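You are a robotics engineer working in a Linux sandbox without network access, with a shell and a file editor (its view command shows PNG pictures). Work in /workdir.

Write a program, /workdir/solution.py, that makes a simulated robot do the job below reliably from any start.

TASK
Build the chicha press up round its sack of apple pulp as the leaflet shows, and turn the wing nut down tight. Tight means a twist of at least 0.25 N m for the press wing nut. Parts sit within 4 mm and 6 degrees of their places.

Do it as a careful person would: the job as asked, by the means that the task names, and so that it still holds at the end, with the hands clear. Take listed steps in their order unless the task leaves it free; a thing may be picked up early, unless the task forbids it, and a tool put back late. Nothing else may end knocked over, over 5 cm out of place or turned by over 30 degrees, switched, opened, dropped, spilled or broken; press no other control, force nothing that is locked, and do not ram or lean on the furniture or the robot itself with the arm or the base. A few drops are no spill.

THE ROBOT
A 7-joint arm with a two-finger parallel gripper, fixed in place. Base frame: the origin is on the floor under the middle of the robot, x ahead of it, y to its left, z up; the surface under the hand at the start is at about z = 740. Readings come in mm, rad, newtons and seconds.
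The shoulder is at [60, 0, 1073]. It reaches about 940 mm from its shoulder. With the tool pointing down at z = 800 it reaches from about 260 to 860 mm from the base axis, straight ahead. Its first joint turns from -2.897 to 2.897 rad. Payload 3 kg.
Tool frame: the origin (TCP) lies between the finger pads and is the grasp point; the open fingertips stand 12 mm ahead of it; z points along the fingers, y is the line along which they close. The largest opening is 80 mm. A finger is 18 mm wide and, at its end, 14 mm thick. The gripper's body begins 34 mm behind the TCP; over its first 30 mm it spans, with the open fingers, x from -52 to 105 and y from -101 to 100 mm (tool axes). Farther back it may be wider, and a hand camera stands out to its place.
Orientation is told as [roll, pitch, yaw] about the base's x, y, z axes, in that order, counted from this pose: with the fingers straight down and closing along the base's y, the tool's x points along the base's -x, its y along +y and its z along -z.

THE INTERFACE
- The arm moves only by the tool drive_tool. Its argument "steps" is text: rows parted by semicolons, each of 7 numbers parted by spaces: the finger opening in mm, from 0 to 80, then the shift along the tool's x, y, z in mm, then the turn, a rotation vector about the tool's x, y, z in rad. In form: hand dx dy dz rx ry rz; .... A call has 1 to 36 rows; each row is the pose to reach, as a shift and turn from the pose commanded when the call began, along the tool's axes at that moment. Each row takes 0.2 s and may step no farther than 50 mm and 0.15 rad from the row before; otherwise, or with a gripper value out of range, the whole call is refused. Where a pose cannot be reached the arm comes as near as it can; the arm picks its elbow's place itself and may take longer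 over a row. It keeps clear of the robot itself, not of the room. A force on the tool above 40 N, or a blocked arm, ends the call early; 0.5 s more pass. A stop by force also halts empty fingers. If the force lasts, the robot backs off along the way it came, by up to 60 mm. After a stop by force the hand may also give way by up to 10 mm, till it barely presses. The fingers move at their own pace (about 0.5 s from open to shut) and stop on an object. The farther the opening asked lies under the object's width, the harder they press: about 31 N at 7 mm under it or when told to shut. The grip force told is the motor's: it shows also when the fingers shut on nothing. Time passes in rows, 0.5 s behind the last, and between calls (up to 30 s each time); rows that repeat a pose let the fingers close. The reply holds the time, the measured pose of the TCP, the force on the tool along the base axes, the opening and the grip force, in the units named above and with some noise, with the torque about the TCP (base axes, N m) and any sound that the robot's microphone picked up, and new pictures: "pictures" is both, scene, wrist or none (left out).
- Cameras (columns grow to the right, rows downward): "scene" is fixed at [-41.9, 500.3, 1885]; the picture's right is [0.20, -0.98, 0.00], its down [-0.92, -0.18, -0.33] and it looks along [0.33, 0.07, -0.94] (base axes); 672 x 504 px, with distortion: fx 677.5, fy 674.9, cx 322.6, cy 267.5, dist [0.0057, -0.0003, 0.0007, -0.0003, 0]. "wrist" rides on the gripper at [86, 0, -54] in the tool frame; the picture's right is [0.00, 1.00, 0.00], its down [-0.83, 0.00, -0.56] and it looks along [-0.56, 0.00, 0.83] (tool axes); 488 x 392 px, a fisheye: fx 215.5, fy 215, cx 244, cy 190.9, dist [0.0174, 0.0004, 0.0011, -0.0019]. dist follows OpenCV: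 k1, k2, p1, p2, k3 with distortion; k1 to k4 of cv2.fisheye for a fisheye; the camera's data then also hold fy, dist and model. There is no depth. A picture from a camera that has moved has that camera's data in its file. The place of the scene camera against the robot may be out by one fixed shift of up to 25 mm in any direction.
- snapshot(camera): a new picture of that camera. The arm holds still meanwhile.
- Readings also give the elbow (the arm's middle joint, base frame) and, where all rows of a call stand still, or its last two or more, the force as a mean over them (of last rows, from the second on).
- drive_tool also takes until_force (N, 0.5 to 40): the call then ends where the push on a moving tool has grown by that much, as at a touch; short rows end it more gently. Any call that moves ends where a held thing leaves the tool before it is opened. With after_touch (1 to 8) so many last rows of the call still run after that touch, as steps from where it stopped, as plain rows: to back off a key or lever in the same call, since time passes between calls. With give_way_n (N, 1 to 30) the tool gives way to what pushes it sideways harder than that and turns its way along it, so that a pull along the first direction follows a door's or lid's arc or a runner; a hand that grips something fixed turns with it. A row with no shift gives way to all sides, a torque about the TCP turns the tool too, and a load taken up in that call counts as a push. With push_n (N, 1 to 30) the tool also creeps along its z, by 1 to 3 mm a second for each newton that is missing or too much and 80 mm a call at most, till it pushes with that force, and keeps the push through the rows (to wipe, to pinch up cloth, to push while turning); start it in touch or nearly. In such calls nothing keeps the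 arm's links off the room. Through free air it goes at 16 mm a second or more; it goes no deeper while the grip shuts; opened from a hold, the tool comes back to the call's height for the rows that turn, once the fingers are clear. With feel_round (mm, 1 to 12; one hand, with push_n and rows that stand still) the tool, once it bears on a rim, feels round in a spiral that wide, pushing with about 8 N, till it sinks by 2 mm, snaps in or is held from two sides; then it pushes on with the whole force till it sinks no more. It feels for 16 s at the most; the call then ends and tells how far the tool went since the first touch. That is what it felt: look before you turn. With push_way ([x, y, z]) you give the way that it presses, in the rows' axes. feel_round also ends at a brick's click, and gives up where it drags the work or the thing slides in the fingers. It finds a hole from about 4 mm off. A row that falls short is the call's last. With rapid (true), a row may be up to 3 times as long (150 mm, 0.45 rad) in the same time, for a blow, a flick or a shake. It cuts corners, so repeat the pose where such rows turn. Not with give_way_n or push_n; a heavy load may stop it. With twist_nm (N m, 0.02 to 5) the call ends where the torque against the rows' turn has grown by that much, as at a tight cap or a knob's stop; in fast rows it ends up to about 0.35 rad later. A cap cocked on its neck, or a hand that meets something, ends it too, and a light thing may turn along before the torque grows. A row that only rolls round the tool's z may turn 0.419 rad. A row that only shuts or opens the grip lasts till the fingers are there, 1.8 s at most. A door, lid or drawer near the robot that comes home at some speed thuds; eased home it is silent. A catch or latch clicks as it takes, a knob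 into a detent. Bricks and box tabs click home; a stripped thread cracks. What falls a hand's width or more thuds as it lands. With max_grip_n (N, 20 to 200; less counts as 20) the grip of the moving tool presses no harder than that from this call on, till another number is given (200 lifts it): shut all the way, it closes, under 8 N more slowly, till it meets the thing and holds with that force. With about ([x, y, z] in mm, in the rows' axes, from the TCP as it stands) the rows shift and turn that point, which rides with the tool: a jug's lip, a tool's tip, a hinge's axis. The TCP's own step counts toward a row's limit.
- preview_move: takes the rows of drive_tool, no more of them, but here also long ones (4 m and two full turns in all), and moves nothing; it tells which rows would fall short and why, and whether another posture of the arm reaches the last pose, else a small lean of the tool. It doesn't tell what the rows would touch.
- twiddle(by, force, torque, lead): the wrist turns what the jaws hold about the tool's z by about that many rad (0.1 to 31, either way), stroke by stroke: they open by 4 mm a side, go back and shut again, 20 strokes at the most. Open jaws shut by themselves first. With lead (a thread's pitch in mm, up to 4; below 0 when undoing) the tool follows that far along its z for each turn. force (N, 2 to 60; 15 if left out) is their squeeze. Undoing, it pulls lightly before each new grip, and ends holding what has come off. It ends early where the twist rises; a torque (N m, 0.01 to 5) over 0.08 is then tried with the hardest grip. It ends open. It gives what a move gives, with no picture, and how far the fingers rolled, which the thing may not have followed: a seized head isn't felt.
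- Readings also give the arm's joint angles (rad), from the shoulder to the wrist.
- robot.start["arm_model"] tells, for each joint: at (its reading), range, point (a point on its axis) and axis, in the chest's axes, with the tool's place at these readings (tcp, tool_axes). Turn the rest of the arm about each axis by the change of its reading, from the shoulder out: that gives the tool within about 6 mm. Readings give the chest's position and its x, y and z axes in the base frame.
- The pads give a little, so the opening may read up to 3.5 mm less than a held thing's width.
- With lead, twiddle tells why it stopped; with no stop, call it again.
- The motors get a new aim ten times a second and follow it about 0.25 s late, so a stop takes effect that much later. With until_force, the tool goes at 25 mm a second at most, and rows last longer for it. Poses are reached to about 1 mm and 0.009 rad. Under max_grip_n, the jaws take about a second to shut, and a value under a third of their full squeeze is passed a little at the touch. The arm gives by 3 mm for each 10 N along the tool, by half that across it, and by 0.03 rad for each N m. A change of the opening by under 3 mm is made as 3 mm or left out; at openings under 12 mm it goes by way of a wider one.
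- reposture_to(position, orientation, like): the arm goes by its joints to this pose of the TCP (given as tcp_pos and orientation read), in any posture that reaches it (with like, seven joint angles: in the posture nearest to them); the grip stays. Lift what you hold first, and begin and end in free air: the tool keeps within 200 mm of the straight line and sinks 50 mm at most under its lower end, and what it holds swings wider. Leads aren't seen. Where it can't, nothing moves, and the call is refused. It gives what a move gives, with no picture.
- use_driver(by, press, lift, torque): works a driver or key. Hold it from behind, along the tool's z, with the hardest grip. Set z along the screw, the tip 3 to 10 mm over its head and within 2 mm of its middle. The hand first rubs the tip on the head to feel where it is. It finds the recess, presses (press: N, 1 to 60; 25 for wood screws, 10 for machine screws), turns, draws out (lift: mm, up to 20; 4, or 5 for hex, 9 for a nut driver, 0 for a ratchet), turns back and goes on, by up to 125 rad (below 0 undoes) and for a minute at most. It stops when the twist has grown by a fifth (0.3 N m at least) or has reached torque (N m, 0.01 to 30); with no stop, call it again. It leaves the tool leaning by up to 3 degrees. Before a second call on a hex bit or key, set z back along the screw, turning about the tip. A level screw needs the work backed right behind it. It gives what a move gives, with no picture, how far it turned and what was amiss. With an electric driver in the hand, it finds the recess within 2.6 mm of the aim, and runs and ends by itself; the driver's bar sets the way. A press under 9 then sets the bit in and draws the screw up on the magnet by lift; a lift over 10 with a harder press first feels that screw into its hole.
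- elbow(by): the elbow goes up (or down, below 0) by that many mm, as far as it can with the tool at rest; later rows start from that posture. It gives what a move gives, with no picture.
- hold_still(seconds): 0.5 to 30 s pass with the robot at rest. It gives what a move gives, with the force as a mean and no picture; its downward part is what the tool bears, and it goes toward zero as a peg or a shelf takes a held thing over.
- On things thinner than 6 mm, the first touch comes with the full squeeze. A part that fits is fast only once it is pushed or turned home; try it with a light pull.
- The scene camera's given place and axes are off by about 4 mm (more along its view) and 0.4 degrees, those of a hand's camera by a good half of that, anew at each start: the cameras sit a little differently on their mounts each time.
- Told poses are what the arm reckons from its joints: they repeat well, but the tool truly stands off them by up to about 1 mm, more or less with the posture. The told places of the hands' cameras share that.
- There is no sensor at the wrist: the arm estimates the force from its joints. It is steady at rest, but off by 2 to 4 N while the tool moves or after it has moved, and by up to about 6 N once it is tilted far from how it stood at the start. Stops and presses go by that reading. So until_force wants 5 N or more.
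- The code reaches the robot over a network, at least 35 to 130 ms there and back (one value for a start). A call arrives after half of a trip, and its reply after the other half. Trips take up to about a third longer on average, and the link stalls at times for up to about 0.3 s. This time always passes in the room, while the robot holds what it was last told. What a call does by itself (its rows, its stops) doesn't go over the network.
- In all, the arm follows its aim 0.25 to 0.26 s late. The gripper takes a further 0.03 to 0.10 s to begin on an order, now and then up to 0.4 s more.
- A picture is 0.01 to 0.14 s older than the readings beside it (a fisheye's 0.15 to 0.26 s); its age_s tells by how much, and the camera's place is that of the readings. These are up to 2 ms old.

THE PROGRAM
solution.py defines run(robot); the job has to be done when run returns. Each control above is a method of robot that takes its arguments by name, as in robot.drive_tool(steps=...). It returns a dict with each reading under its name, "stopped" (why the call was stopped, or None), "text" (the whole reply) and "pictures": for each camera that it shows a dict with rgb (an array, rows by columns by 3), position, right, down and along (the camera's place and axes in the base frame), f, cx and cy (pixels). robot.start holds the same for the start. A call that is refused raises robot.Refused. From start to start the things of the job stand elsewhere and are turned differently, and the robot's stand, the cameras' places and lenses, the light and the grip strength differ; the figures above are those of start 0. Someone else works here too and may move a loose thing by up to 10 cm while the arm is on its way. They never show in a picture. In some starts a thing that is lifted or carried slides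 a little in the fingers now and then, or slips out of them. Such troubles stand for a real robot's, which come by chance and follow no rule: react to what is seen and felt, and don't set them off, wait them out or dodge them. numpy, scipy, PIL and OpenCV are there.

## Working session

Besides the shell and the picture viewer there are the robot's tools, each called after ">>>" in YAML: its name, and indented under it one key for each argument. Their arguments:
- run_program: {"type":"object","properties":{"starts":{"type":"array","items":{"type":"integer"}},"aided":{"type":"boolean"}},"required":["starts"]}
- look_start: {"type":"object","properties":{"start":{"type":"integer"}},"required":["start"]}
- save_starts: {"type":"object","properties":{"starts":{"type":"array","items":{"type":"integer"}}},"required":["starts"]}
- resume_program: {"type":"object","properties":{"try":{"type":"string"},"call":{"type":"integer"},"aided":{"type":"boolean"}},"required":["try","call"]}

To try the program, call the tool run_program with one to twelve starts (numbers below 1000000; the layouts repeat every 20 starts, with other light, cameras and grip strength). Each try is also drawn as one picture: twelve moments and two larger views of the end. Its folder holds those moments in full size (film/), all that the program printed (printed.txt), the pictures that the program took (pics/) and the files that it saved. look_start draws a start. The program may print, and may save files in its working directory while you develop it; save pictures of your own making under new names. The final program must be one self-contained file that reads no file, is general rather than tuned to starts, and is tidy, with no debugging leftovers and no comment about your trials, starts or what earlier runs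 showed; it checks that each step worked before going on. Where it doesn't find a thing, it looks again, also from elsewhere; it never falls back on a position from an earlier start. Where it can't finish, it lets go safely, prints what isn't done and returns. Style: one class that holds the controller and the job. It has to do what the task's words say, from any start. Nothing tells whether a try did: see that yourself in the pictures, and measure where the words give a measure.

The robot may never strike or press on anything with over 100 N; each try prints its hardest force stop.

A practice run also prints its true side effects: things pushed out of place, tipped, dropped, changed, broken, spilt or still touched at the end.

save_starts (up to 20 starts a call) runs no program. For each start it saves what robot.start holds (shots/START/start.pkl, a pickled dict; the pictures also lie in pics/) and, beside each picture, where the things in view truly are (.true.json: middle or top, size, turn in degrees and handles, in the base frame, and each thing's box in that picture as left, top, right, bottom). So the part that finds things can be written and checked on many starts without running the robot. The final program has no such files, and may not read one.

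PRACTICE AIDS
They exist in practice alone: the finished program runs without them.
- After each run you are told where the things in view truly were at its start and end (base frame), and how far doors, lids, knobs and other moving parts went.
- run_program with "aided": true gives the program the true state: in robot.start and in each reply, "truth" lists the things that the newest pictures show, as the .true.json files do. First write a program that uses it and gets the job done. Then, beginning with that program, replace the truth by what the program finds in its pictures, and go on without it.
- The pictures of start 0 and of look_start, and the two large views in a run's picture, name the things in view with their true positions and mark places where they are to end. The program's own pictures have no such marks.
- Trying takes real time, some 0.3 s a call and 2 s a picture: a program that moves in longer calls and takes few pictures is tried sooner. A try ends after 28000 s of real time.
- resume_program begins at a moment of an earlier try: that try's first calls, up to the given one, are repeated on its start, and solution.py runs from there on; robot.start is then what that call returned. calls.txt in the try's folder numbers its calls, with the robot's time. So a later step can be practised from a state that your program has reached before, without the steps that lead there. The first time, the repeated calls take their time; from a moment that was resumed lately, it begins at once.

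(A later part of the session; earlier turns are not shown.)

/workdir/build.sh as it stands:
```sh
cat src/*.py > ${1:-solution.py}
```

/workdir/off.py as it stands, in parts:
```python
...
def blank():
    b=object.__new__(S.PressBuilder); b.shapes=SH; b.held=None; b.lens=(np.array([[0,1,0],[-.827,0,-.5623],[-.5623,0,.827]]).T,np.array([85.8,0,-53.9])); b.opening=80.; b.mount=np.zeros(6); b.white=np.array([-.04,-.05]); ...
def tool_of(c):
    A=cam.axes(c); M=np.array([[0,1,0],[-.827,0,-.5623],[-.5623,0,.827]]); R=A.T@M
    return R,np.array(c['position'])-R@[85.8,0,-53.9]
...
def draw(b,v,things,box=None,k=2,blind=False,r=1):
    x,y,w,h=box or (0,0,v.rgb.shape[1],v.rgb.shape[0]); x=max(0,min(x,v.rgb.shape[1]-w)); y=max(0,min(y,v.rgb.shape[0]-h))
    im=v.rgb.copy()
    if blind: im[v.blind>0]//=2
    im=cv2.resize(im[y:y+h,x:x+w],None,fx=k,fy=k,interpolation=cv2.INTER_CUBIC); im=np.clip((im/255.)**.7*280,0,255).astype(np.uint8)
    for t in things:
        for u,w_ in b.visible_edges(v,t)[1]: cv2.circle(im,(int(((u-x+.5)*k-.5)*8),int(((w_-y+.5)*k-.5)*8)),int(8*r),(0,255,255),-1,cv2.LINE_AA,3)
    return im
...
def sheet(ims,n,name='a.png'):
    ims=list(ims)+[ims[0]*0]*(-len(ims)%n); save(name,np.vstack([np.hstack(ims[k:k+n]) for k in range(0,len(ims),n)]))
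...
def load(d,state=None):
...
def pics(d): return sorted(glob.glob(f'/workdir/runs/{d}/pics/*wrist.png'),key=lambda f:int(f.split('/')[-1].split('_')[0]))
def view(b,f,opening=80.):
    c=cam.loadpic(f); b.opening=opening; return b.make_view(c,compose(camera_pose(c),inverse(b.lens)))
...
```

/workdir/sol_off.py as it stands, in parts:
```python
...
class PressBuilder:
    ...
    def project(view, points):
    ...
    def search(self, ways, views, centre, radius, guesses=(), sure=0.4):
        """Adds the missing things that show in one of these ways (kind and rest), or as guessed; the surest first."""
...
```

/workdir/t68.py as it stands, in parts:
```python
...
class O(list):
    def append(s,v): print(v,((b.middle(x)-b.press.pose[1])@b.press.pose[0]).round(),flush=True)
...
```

View /workdir/runs/038_start208/film.png

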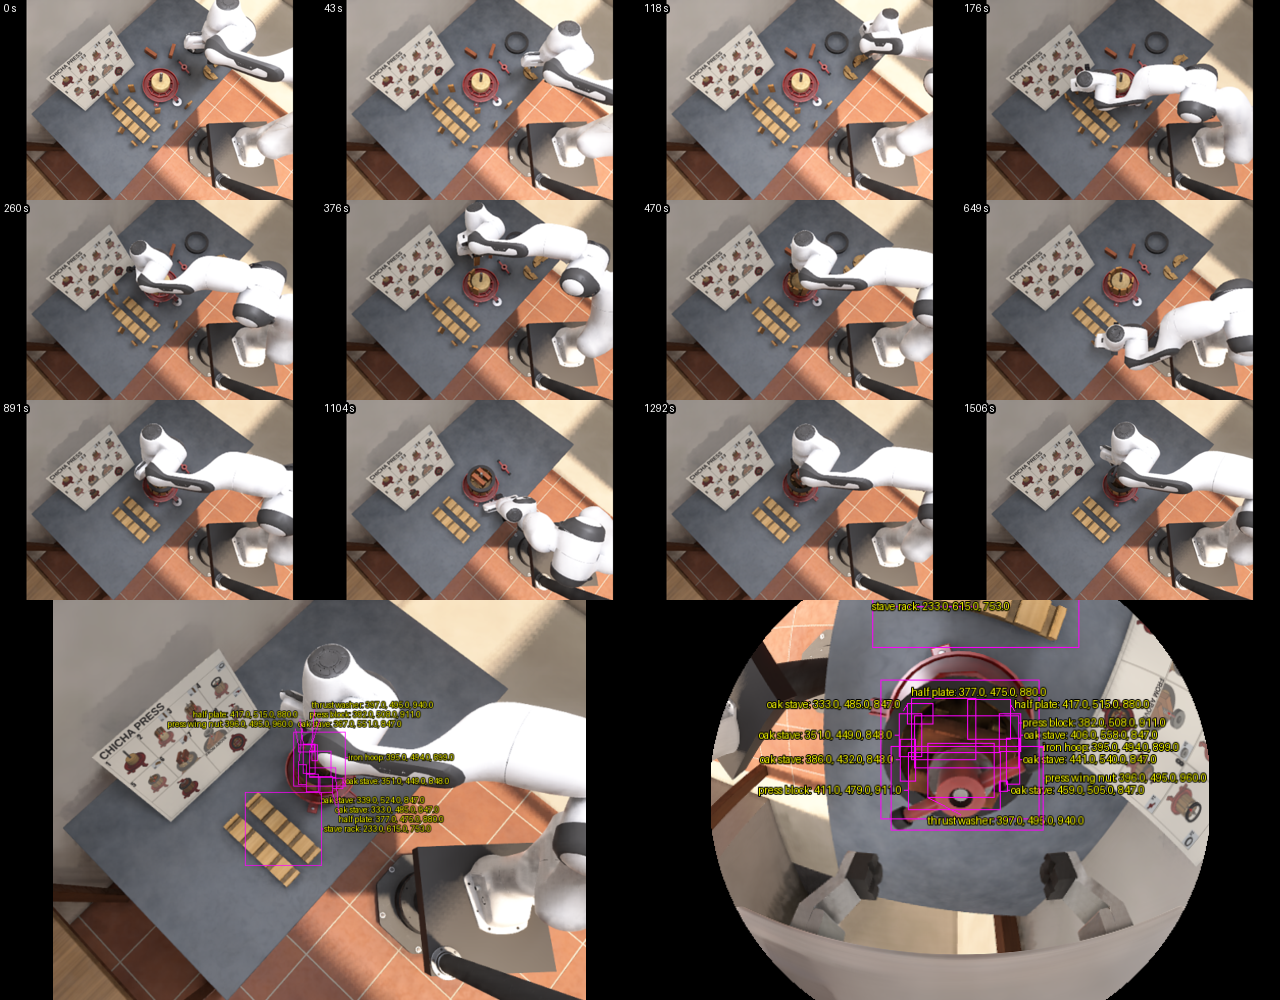

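```bash
cd /workdir && export OMP_NUM_THREADS=1 OPENBLAS_NUM_THREADS=1 && cat > chk.py <<'E'
import re,sys,numpy as np
txt=open(sys.argv[1]).read()
for line in txt.strip().split('\n'):
    st,rest=line.split(':',1)
    T=[(n.strip(),np.array([float(x),float(y),float(z)]),float(a)) for n,x,y,z,a in re.findall(r'([a-z ]+) \[(\S+), (\S+), (\S+)\] (\S+?)(?:;|$)',rest)]
    S=np.array([p[:2] for n,p,a in T if n=='s'])
    c=[p for n,p,a in T if n=='n'][0][:2]
    worst={}
    # press heading from the plates
    P=[(p,a) for n,p,a in T if n=='p']; yaw=round(P[0][1]/45)*45
    u=np.array([np.cos(np.radians(yaw)),np.sin(np.radians(yaw))]); v=np.array([-u[1],u[0]])
    for n,p,a in T:
        d=p[:2]-c
        if n=='s':
            ang=np.degrees(np.arctan2(d@v,d@u))-90; k=round(ang/36)*36+90; g=63.5*(np.cos(np.radians(k))*u+np.sin(np.radians(k))*v); e=np.r_[d-g,p[2]-847.5]; da=(a-(k+yaw+90)+90)%180-90
        if n=='p': e=np.r_[d-28*np.sign(d@v)*v,p[2]-880]; da=(a-yaw+90)%180-90
        if n=='b': e=np.r_[d-21*np.sign(d@u)*u,p[2]-911]; da=(a-yaw+90)%180-90
        if n in 'hwn': e=np.r_[d,p[2]-dict(h=898.5,w=940,n=960)[n]]; da=0
        worst[n]=max(worst.get(n,(0,0))[0],np.linalg.norm(e)),max(worst.get(n,(0,0))[1],abs(da))
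    print(st,len(S),'staves listed',{k:(round(float(x),1),round(y)) for k,(x,y) in worst.items()})
E
cat > e038.txt <<'E'
208: s [339, 524, 847] -117; s [459, 505, 847] 99; s [406, 558, 847] 171; s [367, 551, 847] 27; s [333, 485, 847] -81; s [351, 449, 848] -45; s [441, 540, 847] -45; s [386, 432, 848] -9; h [395, 494, 899] -131; p [377, 475, 880] 135; b [382, 508, 911] -45; p [417, 515, 880] -45; b [411, 479, 911] -45; w [397, 495, 940] 37; n [396, 495, 960] 89
210: s [543, 270, 847] 89; s [429, 233, 847] 126; s [461, 330, 847] 18; s [499, 330, 847] 162; s [429, 307, 847] -126; s [417, 270, 847] -90; s [531, 307, 847] 126; s [460, 209, 847] -18; h [481, 271, 899] -75; p [452, 270, 880] 90; b [480, 291, 911] 90; p [509, 271, 880] -90; b [481, 249, 911] -90; w [480, 269, 940] -69; n [480, 270, 960] 67
211: s [503, -245, 847] -99; s [595, -198, 847] -26; s [576, -317, 847] -171; s [611, -299, 847] -135; s [628, -264, 847] -99; s [520, -209, 847] -135; s [556, -192, 847] 9; h [565, -253, 898] -176; p [546, -234, 880] 45; b [551, -270, 911] -135; p [585, -275, 880] -135; b [580, -239, 911] -135; w [565, -255, 940] -44; n [566, -254, 960] 3
212: s [386, 362, 847] -9; s [441, 469, 847] 135; s [351, 379, 847] -45; s [459, 434, 847] 99; s [406, 487, 847] -10; h [397, 424, 899] 113; p [377, 405, 880] 135; b [381, 439, 911] -45; p [416, 445, 880] -45; b [411, 409, 911] 135; w [397, 424, 940] 15; n [396, 424, 960] -92
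213: s [581, -68, 847] -126; s [478, 7, 847] -126; s [479, -67, 847] -54; s [594, -30, 847] 90; s [466, -30, 847] -90; s [510, 30, 847] 19; s [550, 31, 847] -18; s [581, 7, 847] 126; h [529, -30, 898] 55; p [559, -30, 880] -90; b [529, -9, 911] 90; p [502, -30, 880] 90; b [529, -51, 911] 90; w [530, -29, 940] 170; n [530, -30, 960] -149
214: s [582, 399, 847] -45; s [475, 344, 847] 99; s [527, 291, 847] 171; s [493, 309, 847] 134; s [594, 325, 847] 63; s [566, 297, 847] -152; s [600, 364, 847] -81; h [539, 354, 899] -106; p [518, 334, 880] 135; b [522, 369, 911] 135; p [558, 374, 880] -45; b [553, 339, 911] -45; w [538, 354, 940] -133; n [537, 354, 960] -109
216: s [379, 232, 847] 126; s [410, 209, 848] -18; s [449, 330, 847] 162; s [379, 307, 847] 54; s [494, 270, 847] -90; s [481, 307, 848] -54; s [410, 330, 847] -162; s [367, 270, 847] -90; h [429, 268, 899] -36; p [458, 269, 880] -90; b [429, 290, 911] 90; p [403, 269, 880] 90; b [431, 249, 911] -90; w [429, 269, 940] 162; n [430, 270, 960] -126
217: s [560, 160, 847] 162; s [528, 258, 847] -126; s [644, 220, 847] 90; s [631, 183, 847] 55; s [528, 183, 847] -54; s [516, 220, 847] 90; s [631, 257, 847] 126; h [579, 219, 898] 64; p [552, 220, 880] 90; b [580, 241, 911] 91; p [609, 221, 880] -90; b [582, 200, 911] 90; w [580, 219, 940] 49; n [580, 220, 960] -126
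219: s [466, -311, 848] 154; s [439, -283, 848] -63; s [505, -317, 847] -171; s [432, -244, 847] 81; s [450, -209, 847] -135; s [558, -264, 847] 81; s [485, -192, 847] -171; h [494, -255, 899] -106; p [475, -235, 880] 46; b [480, -270, 911] 45; p [515, -275, 880] -135; b [510, -239, 911] -135; w [494, -254, 940] 178; n [495, -254, 960] -175
200: s [268, 524, 847] 64; s [335, 558, 847] -9; s [315, 432, 847] -10; s [262, 485, 847] 99; s [296, 552, 847] 27; s [280, 450, 847] 135; s [388, 505, 847] -82; s [370, 540, 847] -45; s [354, 438, 847] 27; h [325, 494, 898] 87; p [346, 516, 880] -45; b [340, 480, 911] 136; p [306, 476, 880] 135; b [309, 509, 911] 136; w [325, 495, 940] -130; n [325, 495, 960] -87
204: s [510, 380, 847] -162; s [478, 357, 847] -126; s [593, 320, 847] -90; s [581, 357, 847] -54; s [478, 282, 848] 126; s [550, 380, 847] -18; s [511, 259, 847] -18; h [530, 320, 899] -53; p [502, 321, 880] 90; b [532, 300, 911] -90; p [559, 321, 880] -90; b [530, 341, 911] -90; w [530, 321, 940] 91; n [530, 320, 960] 67
207: s [531, 307, 847] 126; s [544, 270, 847] -90; s [429, 232, 847] -54; s [460, 330, 847] -162; s [460, 210, 847] 162; s [500, 210, 847] 18; s [416, 270, 847] 90; s [428, 308, 847] -126; s [500, 330, 847] -18; h [480, 270, 898] -50; p [452, 269, 880] 90; b [480, 290, 911] 90; p [509, 269, 880] -90; b [481, 248, 911] -90; w [481, 270, 940] -11; n [480, 270, 960] -117
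E
python chk.py e038.txt
cat > t76.py <<'E'
from off import *
import sys
run=sys.argv[1]; rows=[]
for l in open(f'e{run}.txt'):
    st=l.split(':')[0]
    if st not in sys.argv[2:]: continue
    import re
    c=np.array([float(x) for x in re.search(r'n \[(\S+), (\S+), (\S+)\]',l).groups()]); c[2]=860
    b=blank(); ims=[]
    for f in pics(f'{run}_start{st}')[-5:]:
        v=view(b,f); u=b.project(v,c).astype(int); im=draw(b,v,[],(u[0]-80,u[1]-80,160,160),1.7); cv2.putText(im,st,(4,18),0,.6,(0,255,0),2); ims.append(im)
    rows+=ims
sheet(rows,5,sys.argv[2]+'_end.png')
E
python t76.py 038 208 210 211 212; python t76.py 038 213 214 216 217; python t76.py 038 219 200 204 207
```

```text
208 8 staves listed {'s': (1.2, 0), 'h': (1.5, 0), 'p': (1.2, 0), 'b': (2.0, 0), 'w': (1.0, 0), 'n': (0.0, 0)}
210 8 staves listed {'s': (0.9, 1), 'h': (1.5, 0), 'p': (1.4, 0), 'b': (1.0, 0), 'w': (1.0, 0), 'n': (0.0, 0)}
211 7 staves listed {'s': (1.2, 1), 'h': (1.5, 0), 'p': (1.4, 0), 'b': (1.2, 0), 'w': (1.4, 0), 'n': (0.0, 0)}
212 5 staves listed {'s': (0.9, 1), 'h': (1.1, 0), 'p': (1.2, 0), 'b': (0.2, 0), 'w': (1.0, 0), 'n': (0.0, 0)}
213 8 staves listed {'s': (0.9, 1), 'h': (1.1, 0), 'p': (1.0, 0), 'b': (1.0, 0), 'w': (1.0, 0), 'n': (0.0, 0)}
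214 7 staves listed {'s': (1.0, 1), 'h': (2.1, 0), 'p': (1.2, 0), 'b': (1.2, 0), 'w': (1.0, 0), 'n': (0.0, 0)}
216 8 staves listed {'s': (0.9, 0), 'h': (2.3, 0), 'p': (1.4, 0), 'b': (1.4, 0), 'w': (1.4, 0), 'n': (0.0, 0)}
217 7 staves listed {'s': (1.0, 1), 'h': (1.5, 0), 'p': (1.4, 0), 'b': (2.2, 1), 'w': (1.0, 0), 'n': (0.0, 0)}
219 7 staves listed {'s': (0.9, 1), 'h': (1.5, 0), 'p': (1.2, 1), 'b': (1.2, 0), 'w': (1.0, 0), 'n': (0.0, 0)}
200 9 staves listed {'s': (0.7, 1), 'h': (1.1, 0), 'p': (1.7, 0), 'b': (1.4, 1), 'w': (0.0, 0), 'n': (0.0, 0)}
204 7 staves listed {'s': (1.0, 0), 'h': (0.5, 0), 'p': (1.4, 0), 'b': (2.2, 0), 'w': (1.0, 0), 'n': (0.0, 0)}
207 9 staves listed {'s': (1.0, 0), 'h': (0.5, 0), 'p': (1.4, 0), 'b': (1.4, 0), 'w': (1.0, 0), 'n': (0.0, 0)}
```

View /workdir/v/208_end.png

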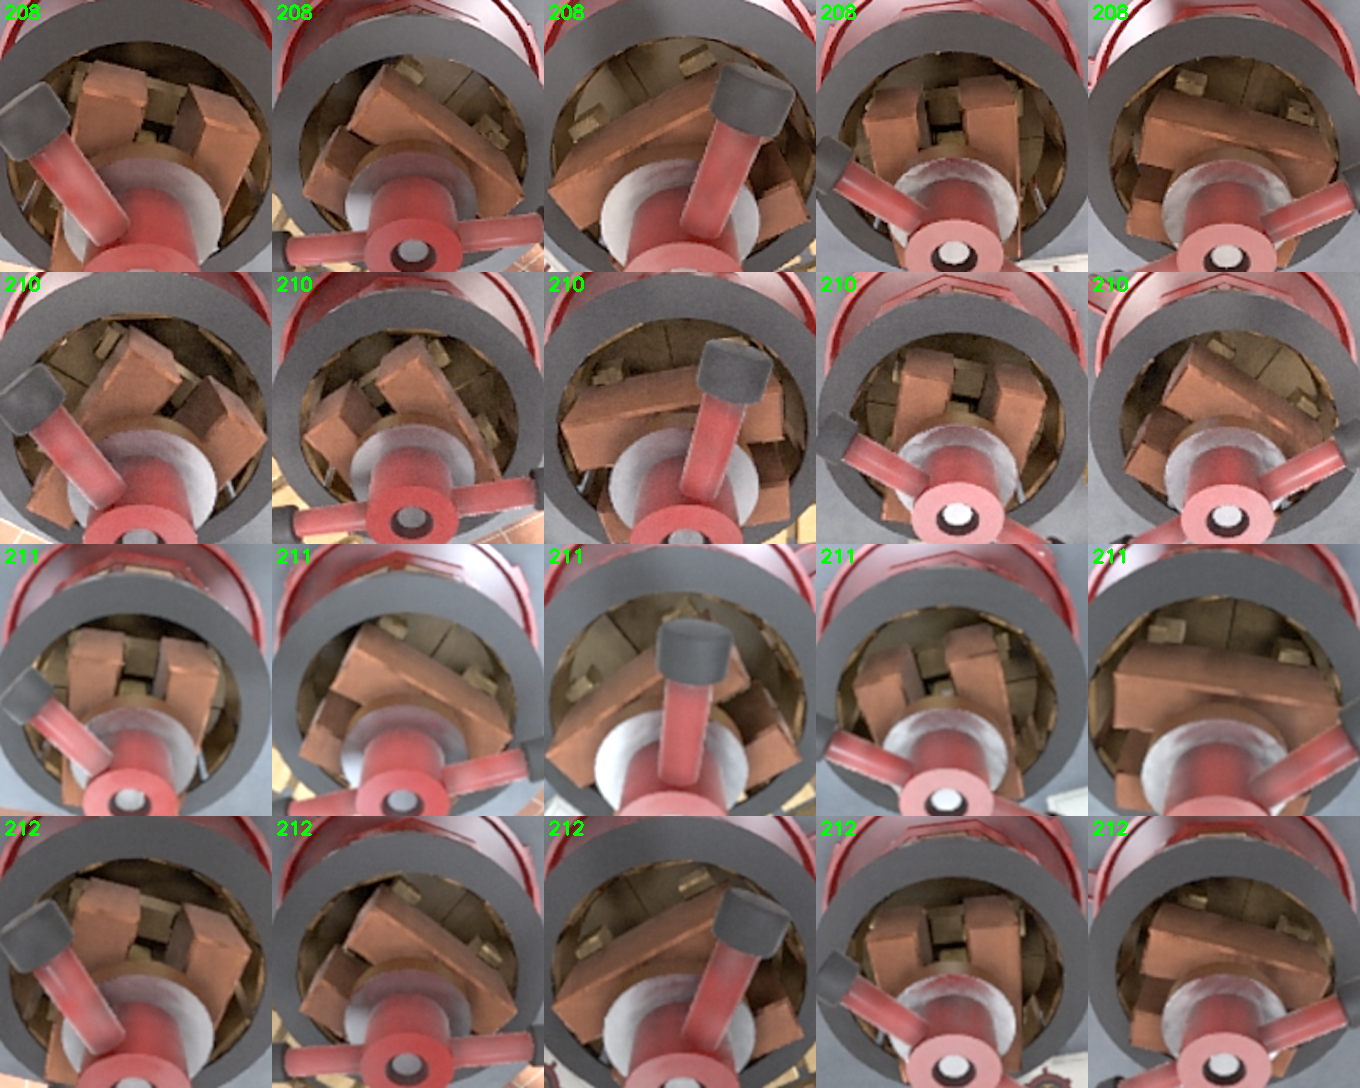

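```bash
cd /workdir && export OMP_NUM_THREADS=1 OPENBLAS_NUM_THREADS=1 && cat > t77.py <<'E'
from off import *
import sys,re,json
run=sys.argv[1]; ims=[]
hoops=eval(sys.argv[2])
for l in open(f'e{run}.txt'):
    st=l.split(':')[0]
    c=np.array([float(x) for x in re.search(r'n \[(\S+), (\S+), (\S+)\]',l).groups()]); c[2]=880
    b=blank(); F=pics(f'{run}_start{st}'); P=[]
    for f in F:
        j=json.load(open(f[:-4]+'.json')); P.append(tool_of(j)[1])
    P=np.array(P); h=np.array(hoops[int(st)])
    k=[i for i in range(len(P)) if np.linalg.norm(P[i,:2]-h)<200 and P[i,2]<800 and i>60]
    k=[i for i in k if np.linalg.norm(P[i,:2]-h)<120] or k
    k=max(i for i in range(k[0]) if np.linalg.norm(P[i,:2]-c[:2])<130)
    v=view(b,F[k]); u=b.project(v,c).astype(int); im=draw(b,v,[],(u[0]-160,u[1]-160,320,320),1.1); cv2.putText(im,f'{st} {k}',(4,18),0,.6,(0,255,0),2); ims.append(im)
sheet(ims,4)
E
python t77.py 038 "{208:(698,242),210:(575,-114),211:(387,-680),212:(722,220),213:(618,-439),214:(861,169),216:(592,-63),217:(682,-218),219:(322,-594),200:(692,358),204:(704,-101),207:(614,-134)}"
```

```text
(no output)
```

View /workdir/v/a.png

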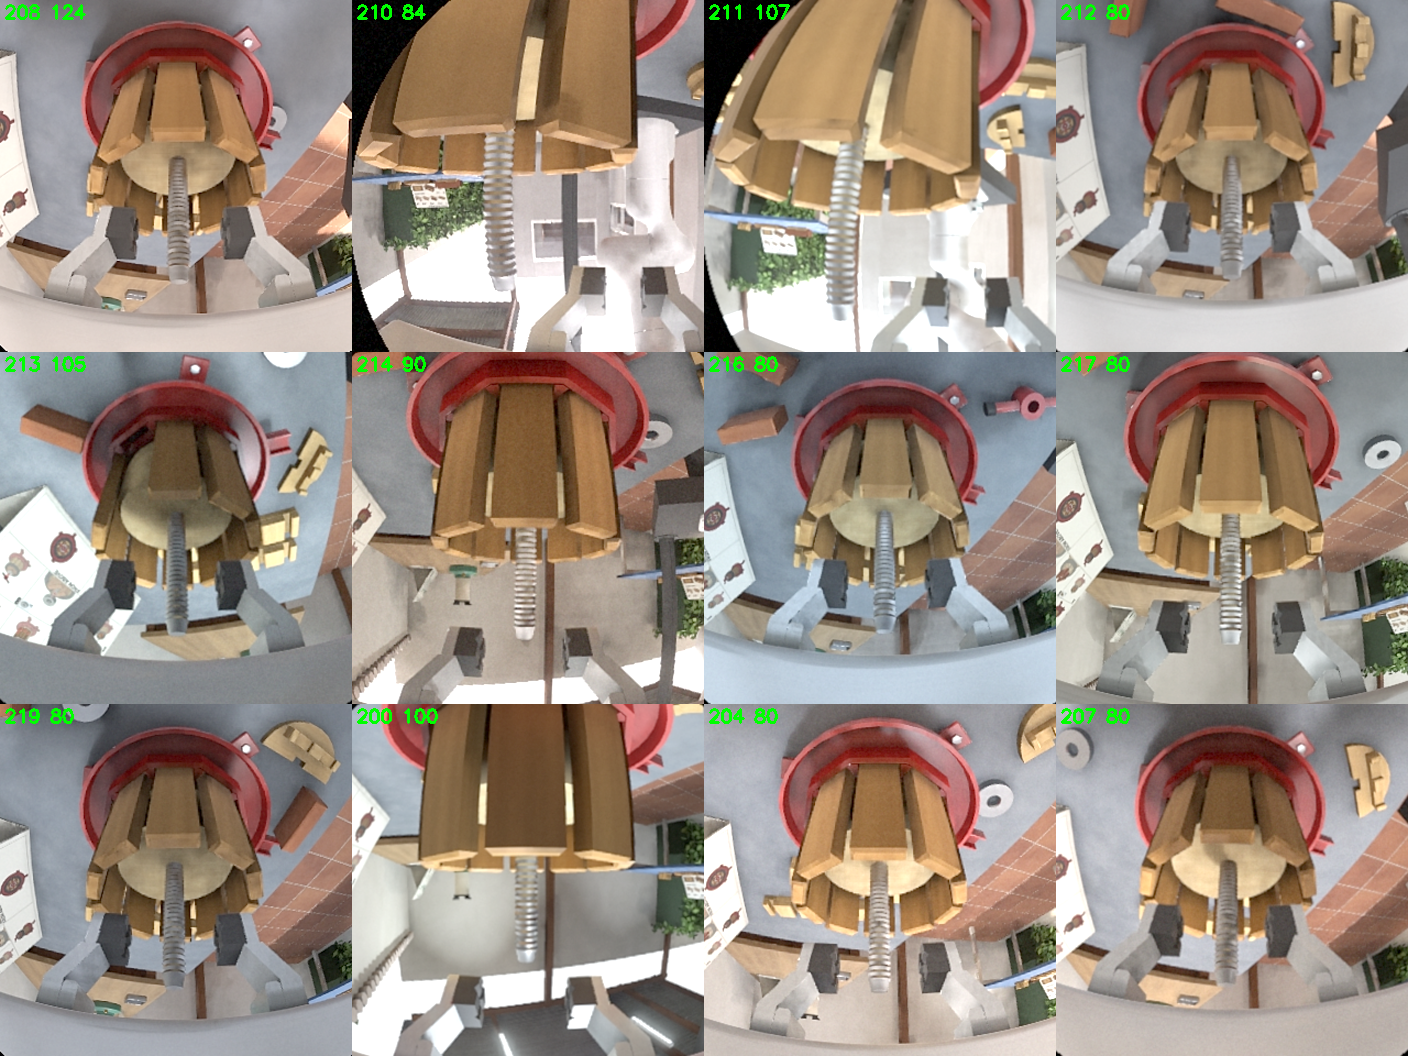

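```bash
cd /workdir && export OMP_NUM_THREADS=1 OPENBLAS_NUM_THREADS=1 && cat > t78.py <<'E'
from off import *
import json
b=blank(); F=pics('038_start213'); c=np.array([530,-30,880.]); ims=[]
for k in range(105,130):
    p=tool_of(json.load(open(F[k][:-4]+'.json')))[1]
    if np.linalg.norm(p[:2]-c[:2])<130 and len(ims)<8:
        v=view(b,F[k]); u=b.project(v,c).astype(int); im=draw(b,v,[],(u[0]-160,u[1]-160,320,320),1.1); cv2.putText(im,f'213 {k}',(4,18),0,.6,(0,255,0),2); ims.append(im)
sheet(ims,4)
E
python t78.py
```

```text
(no output)
```

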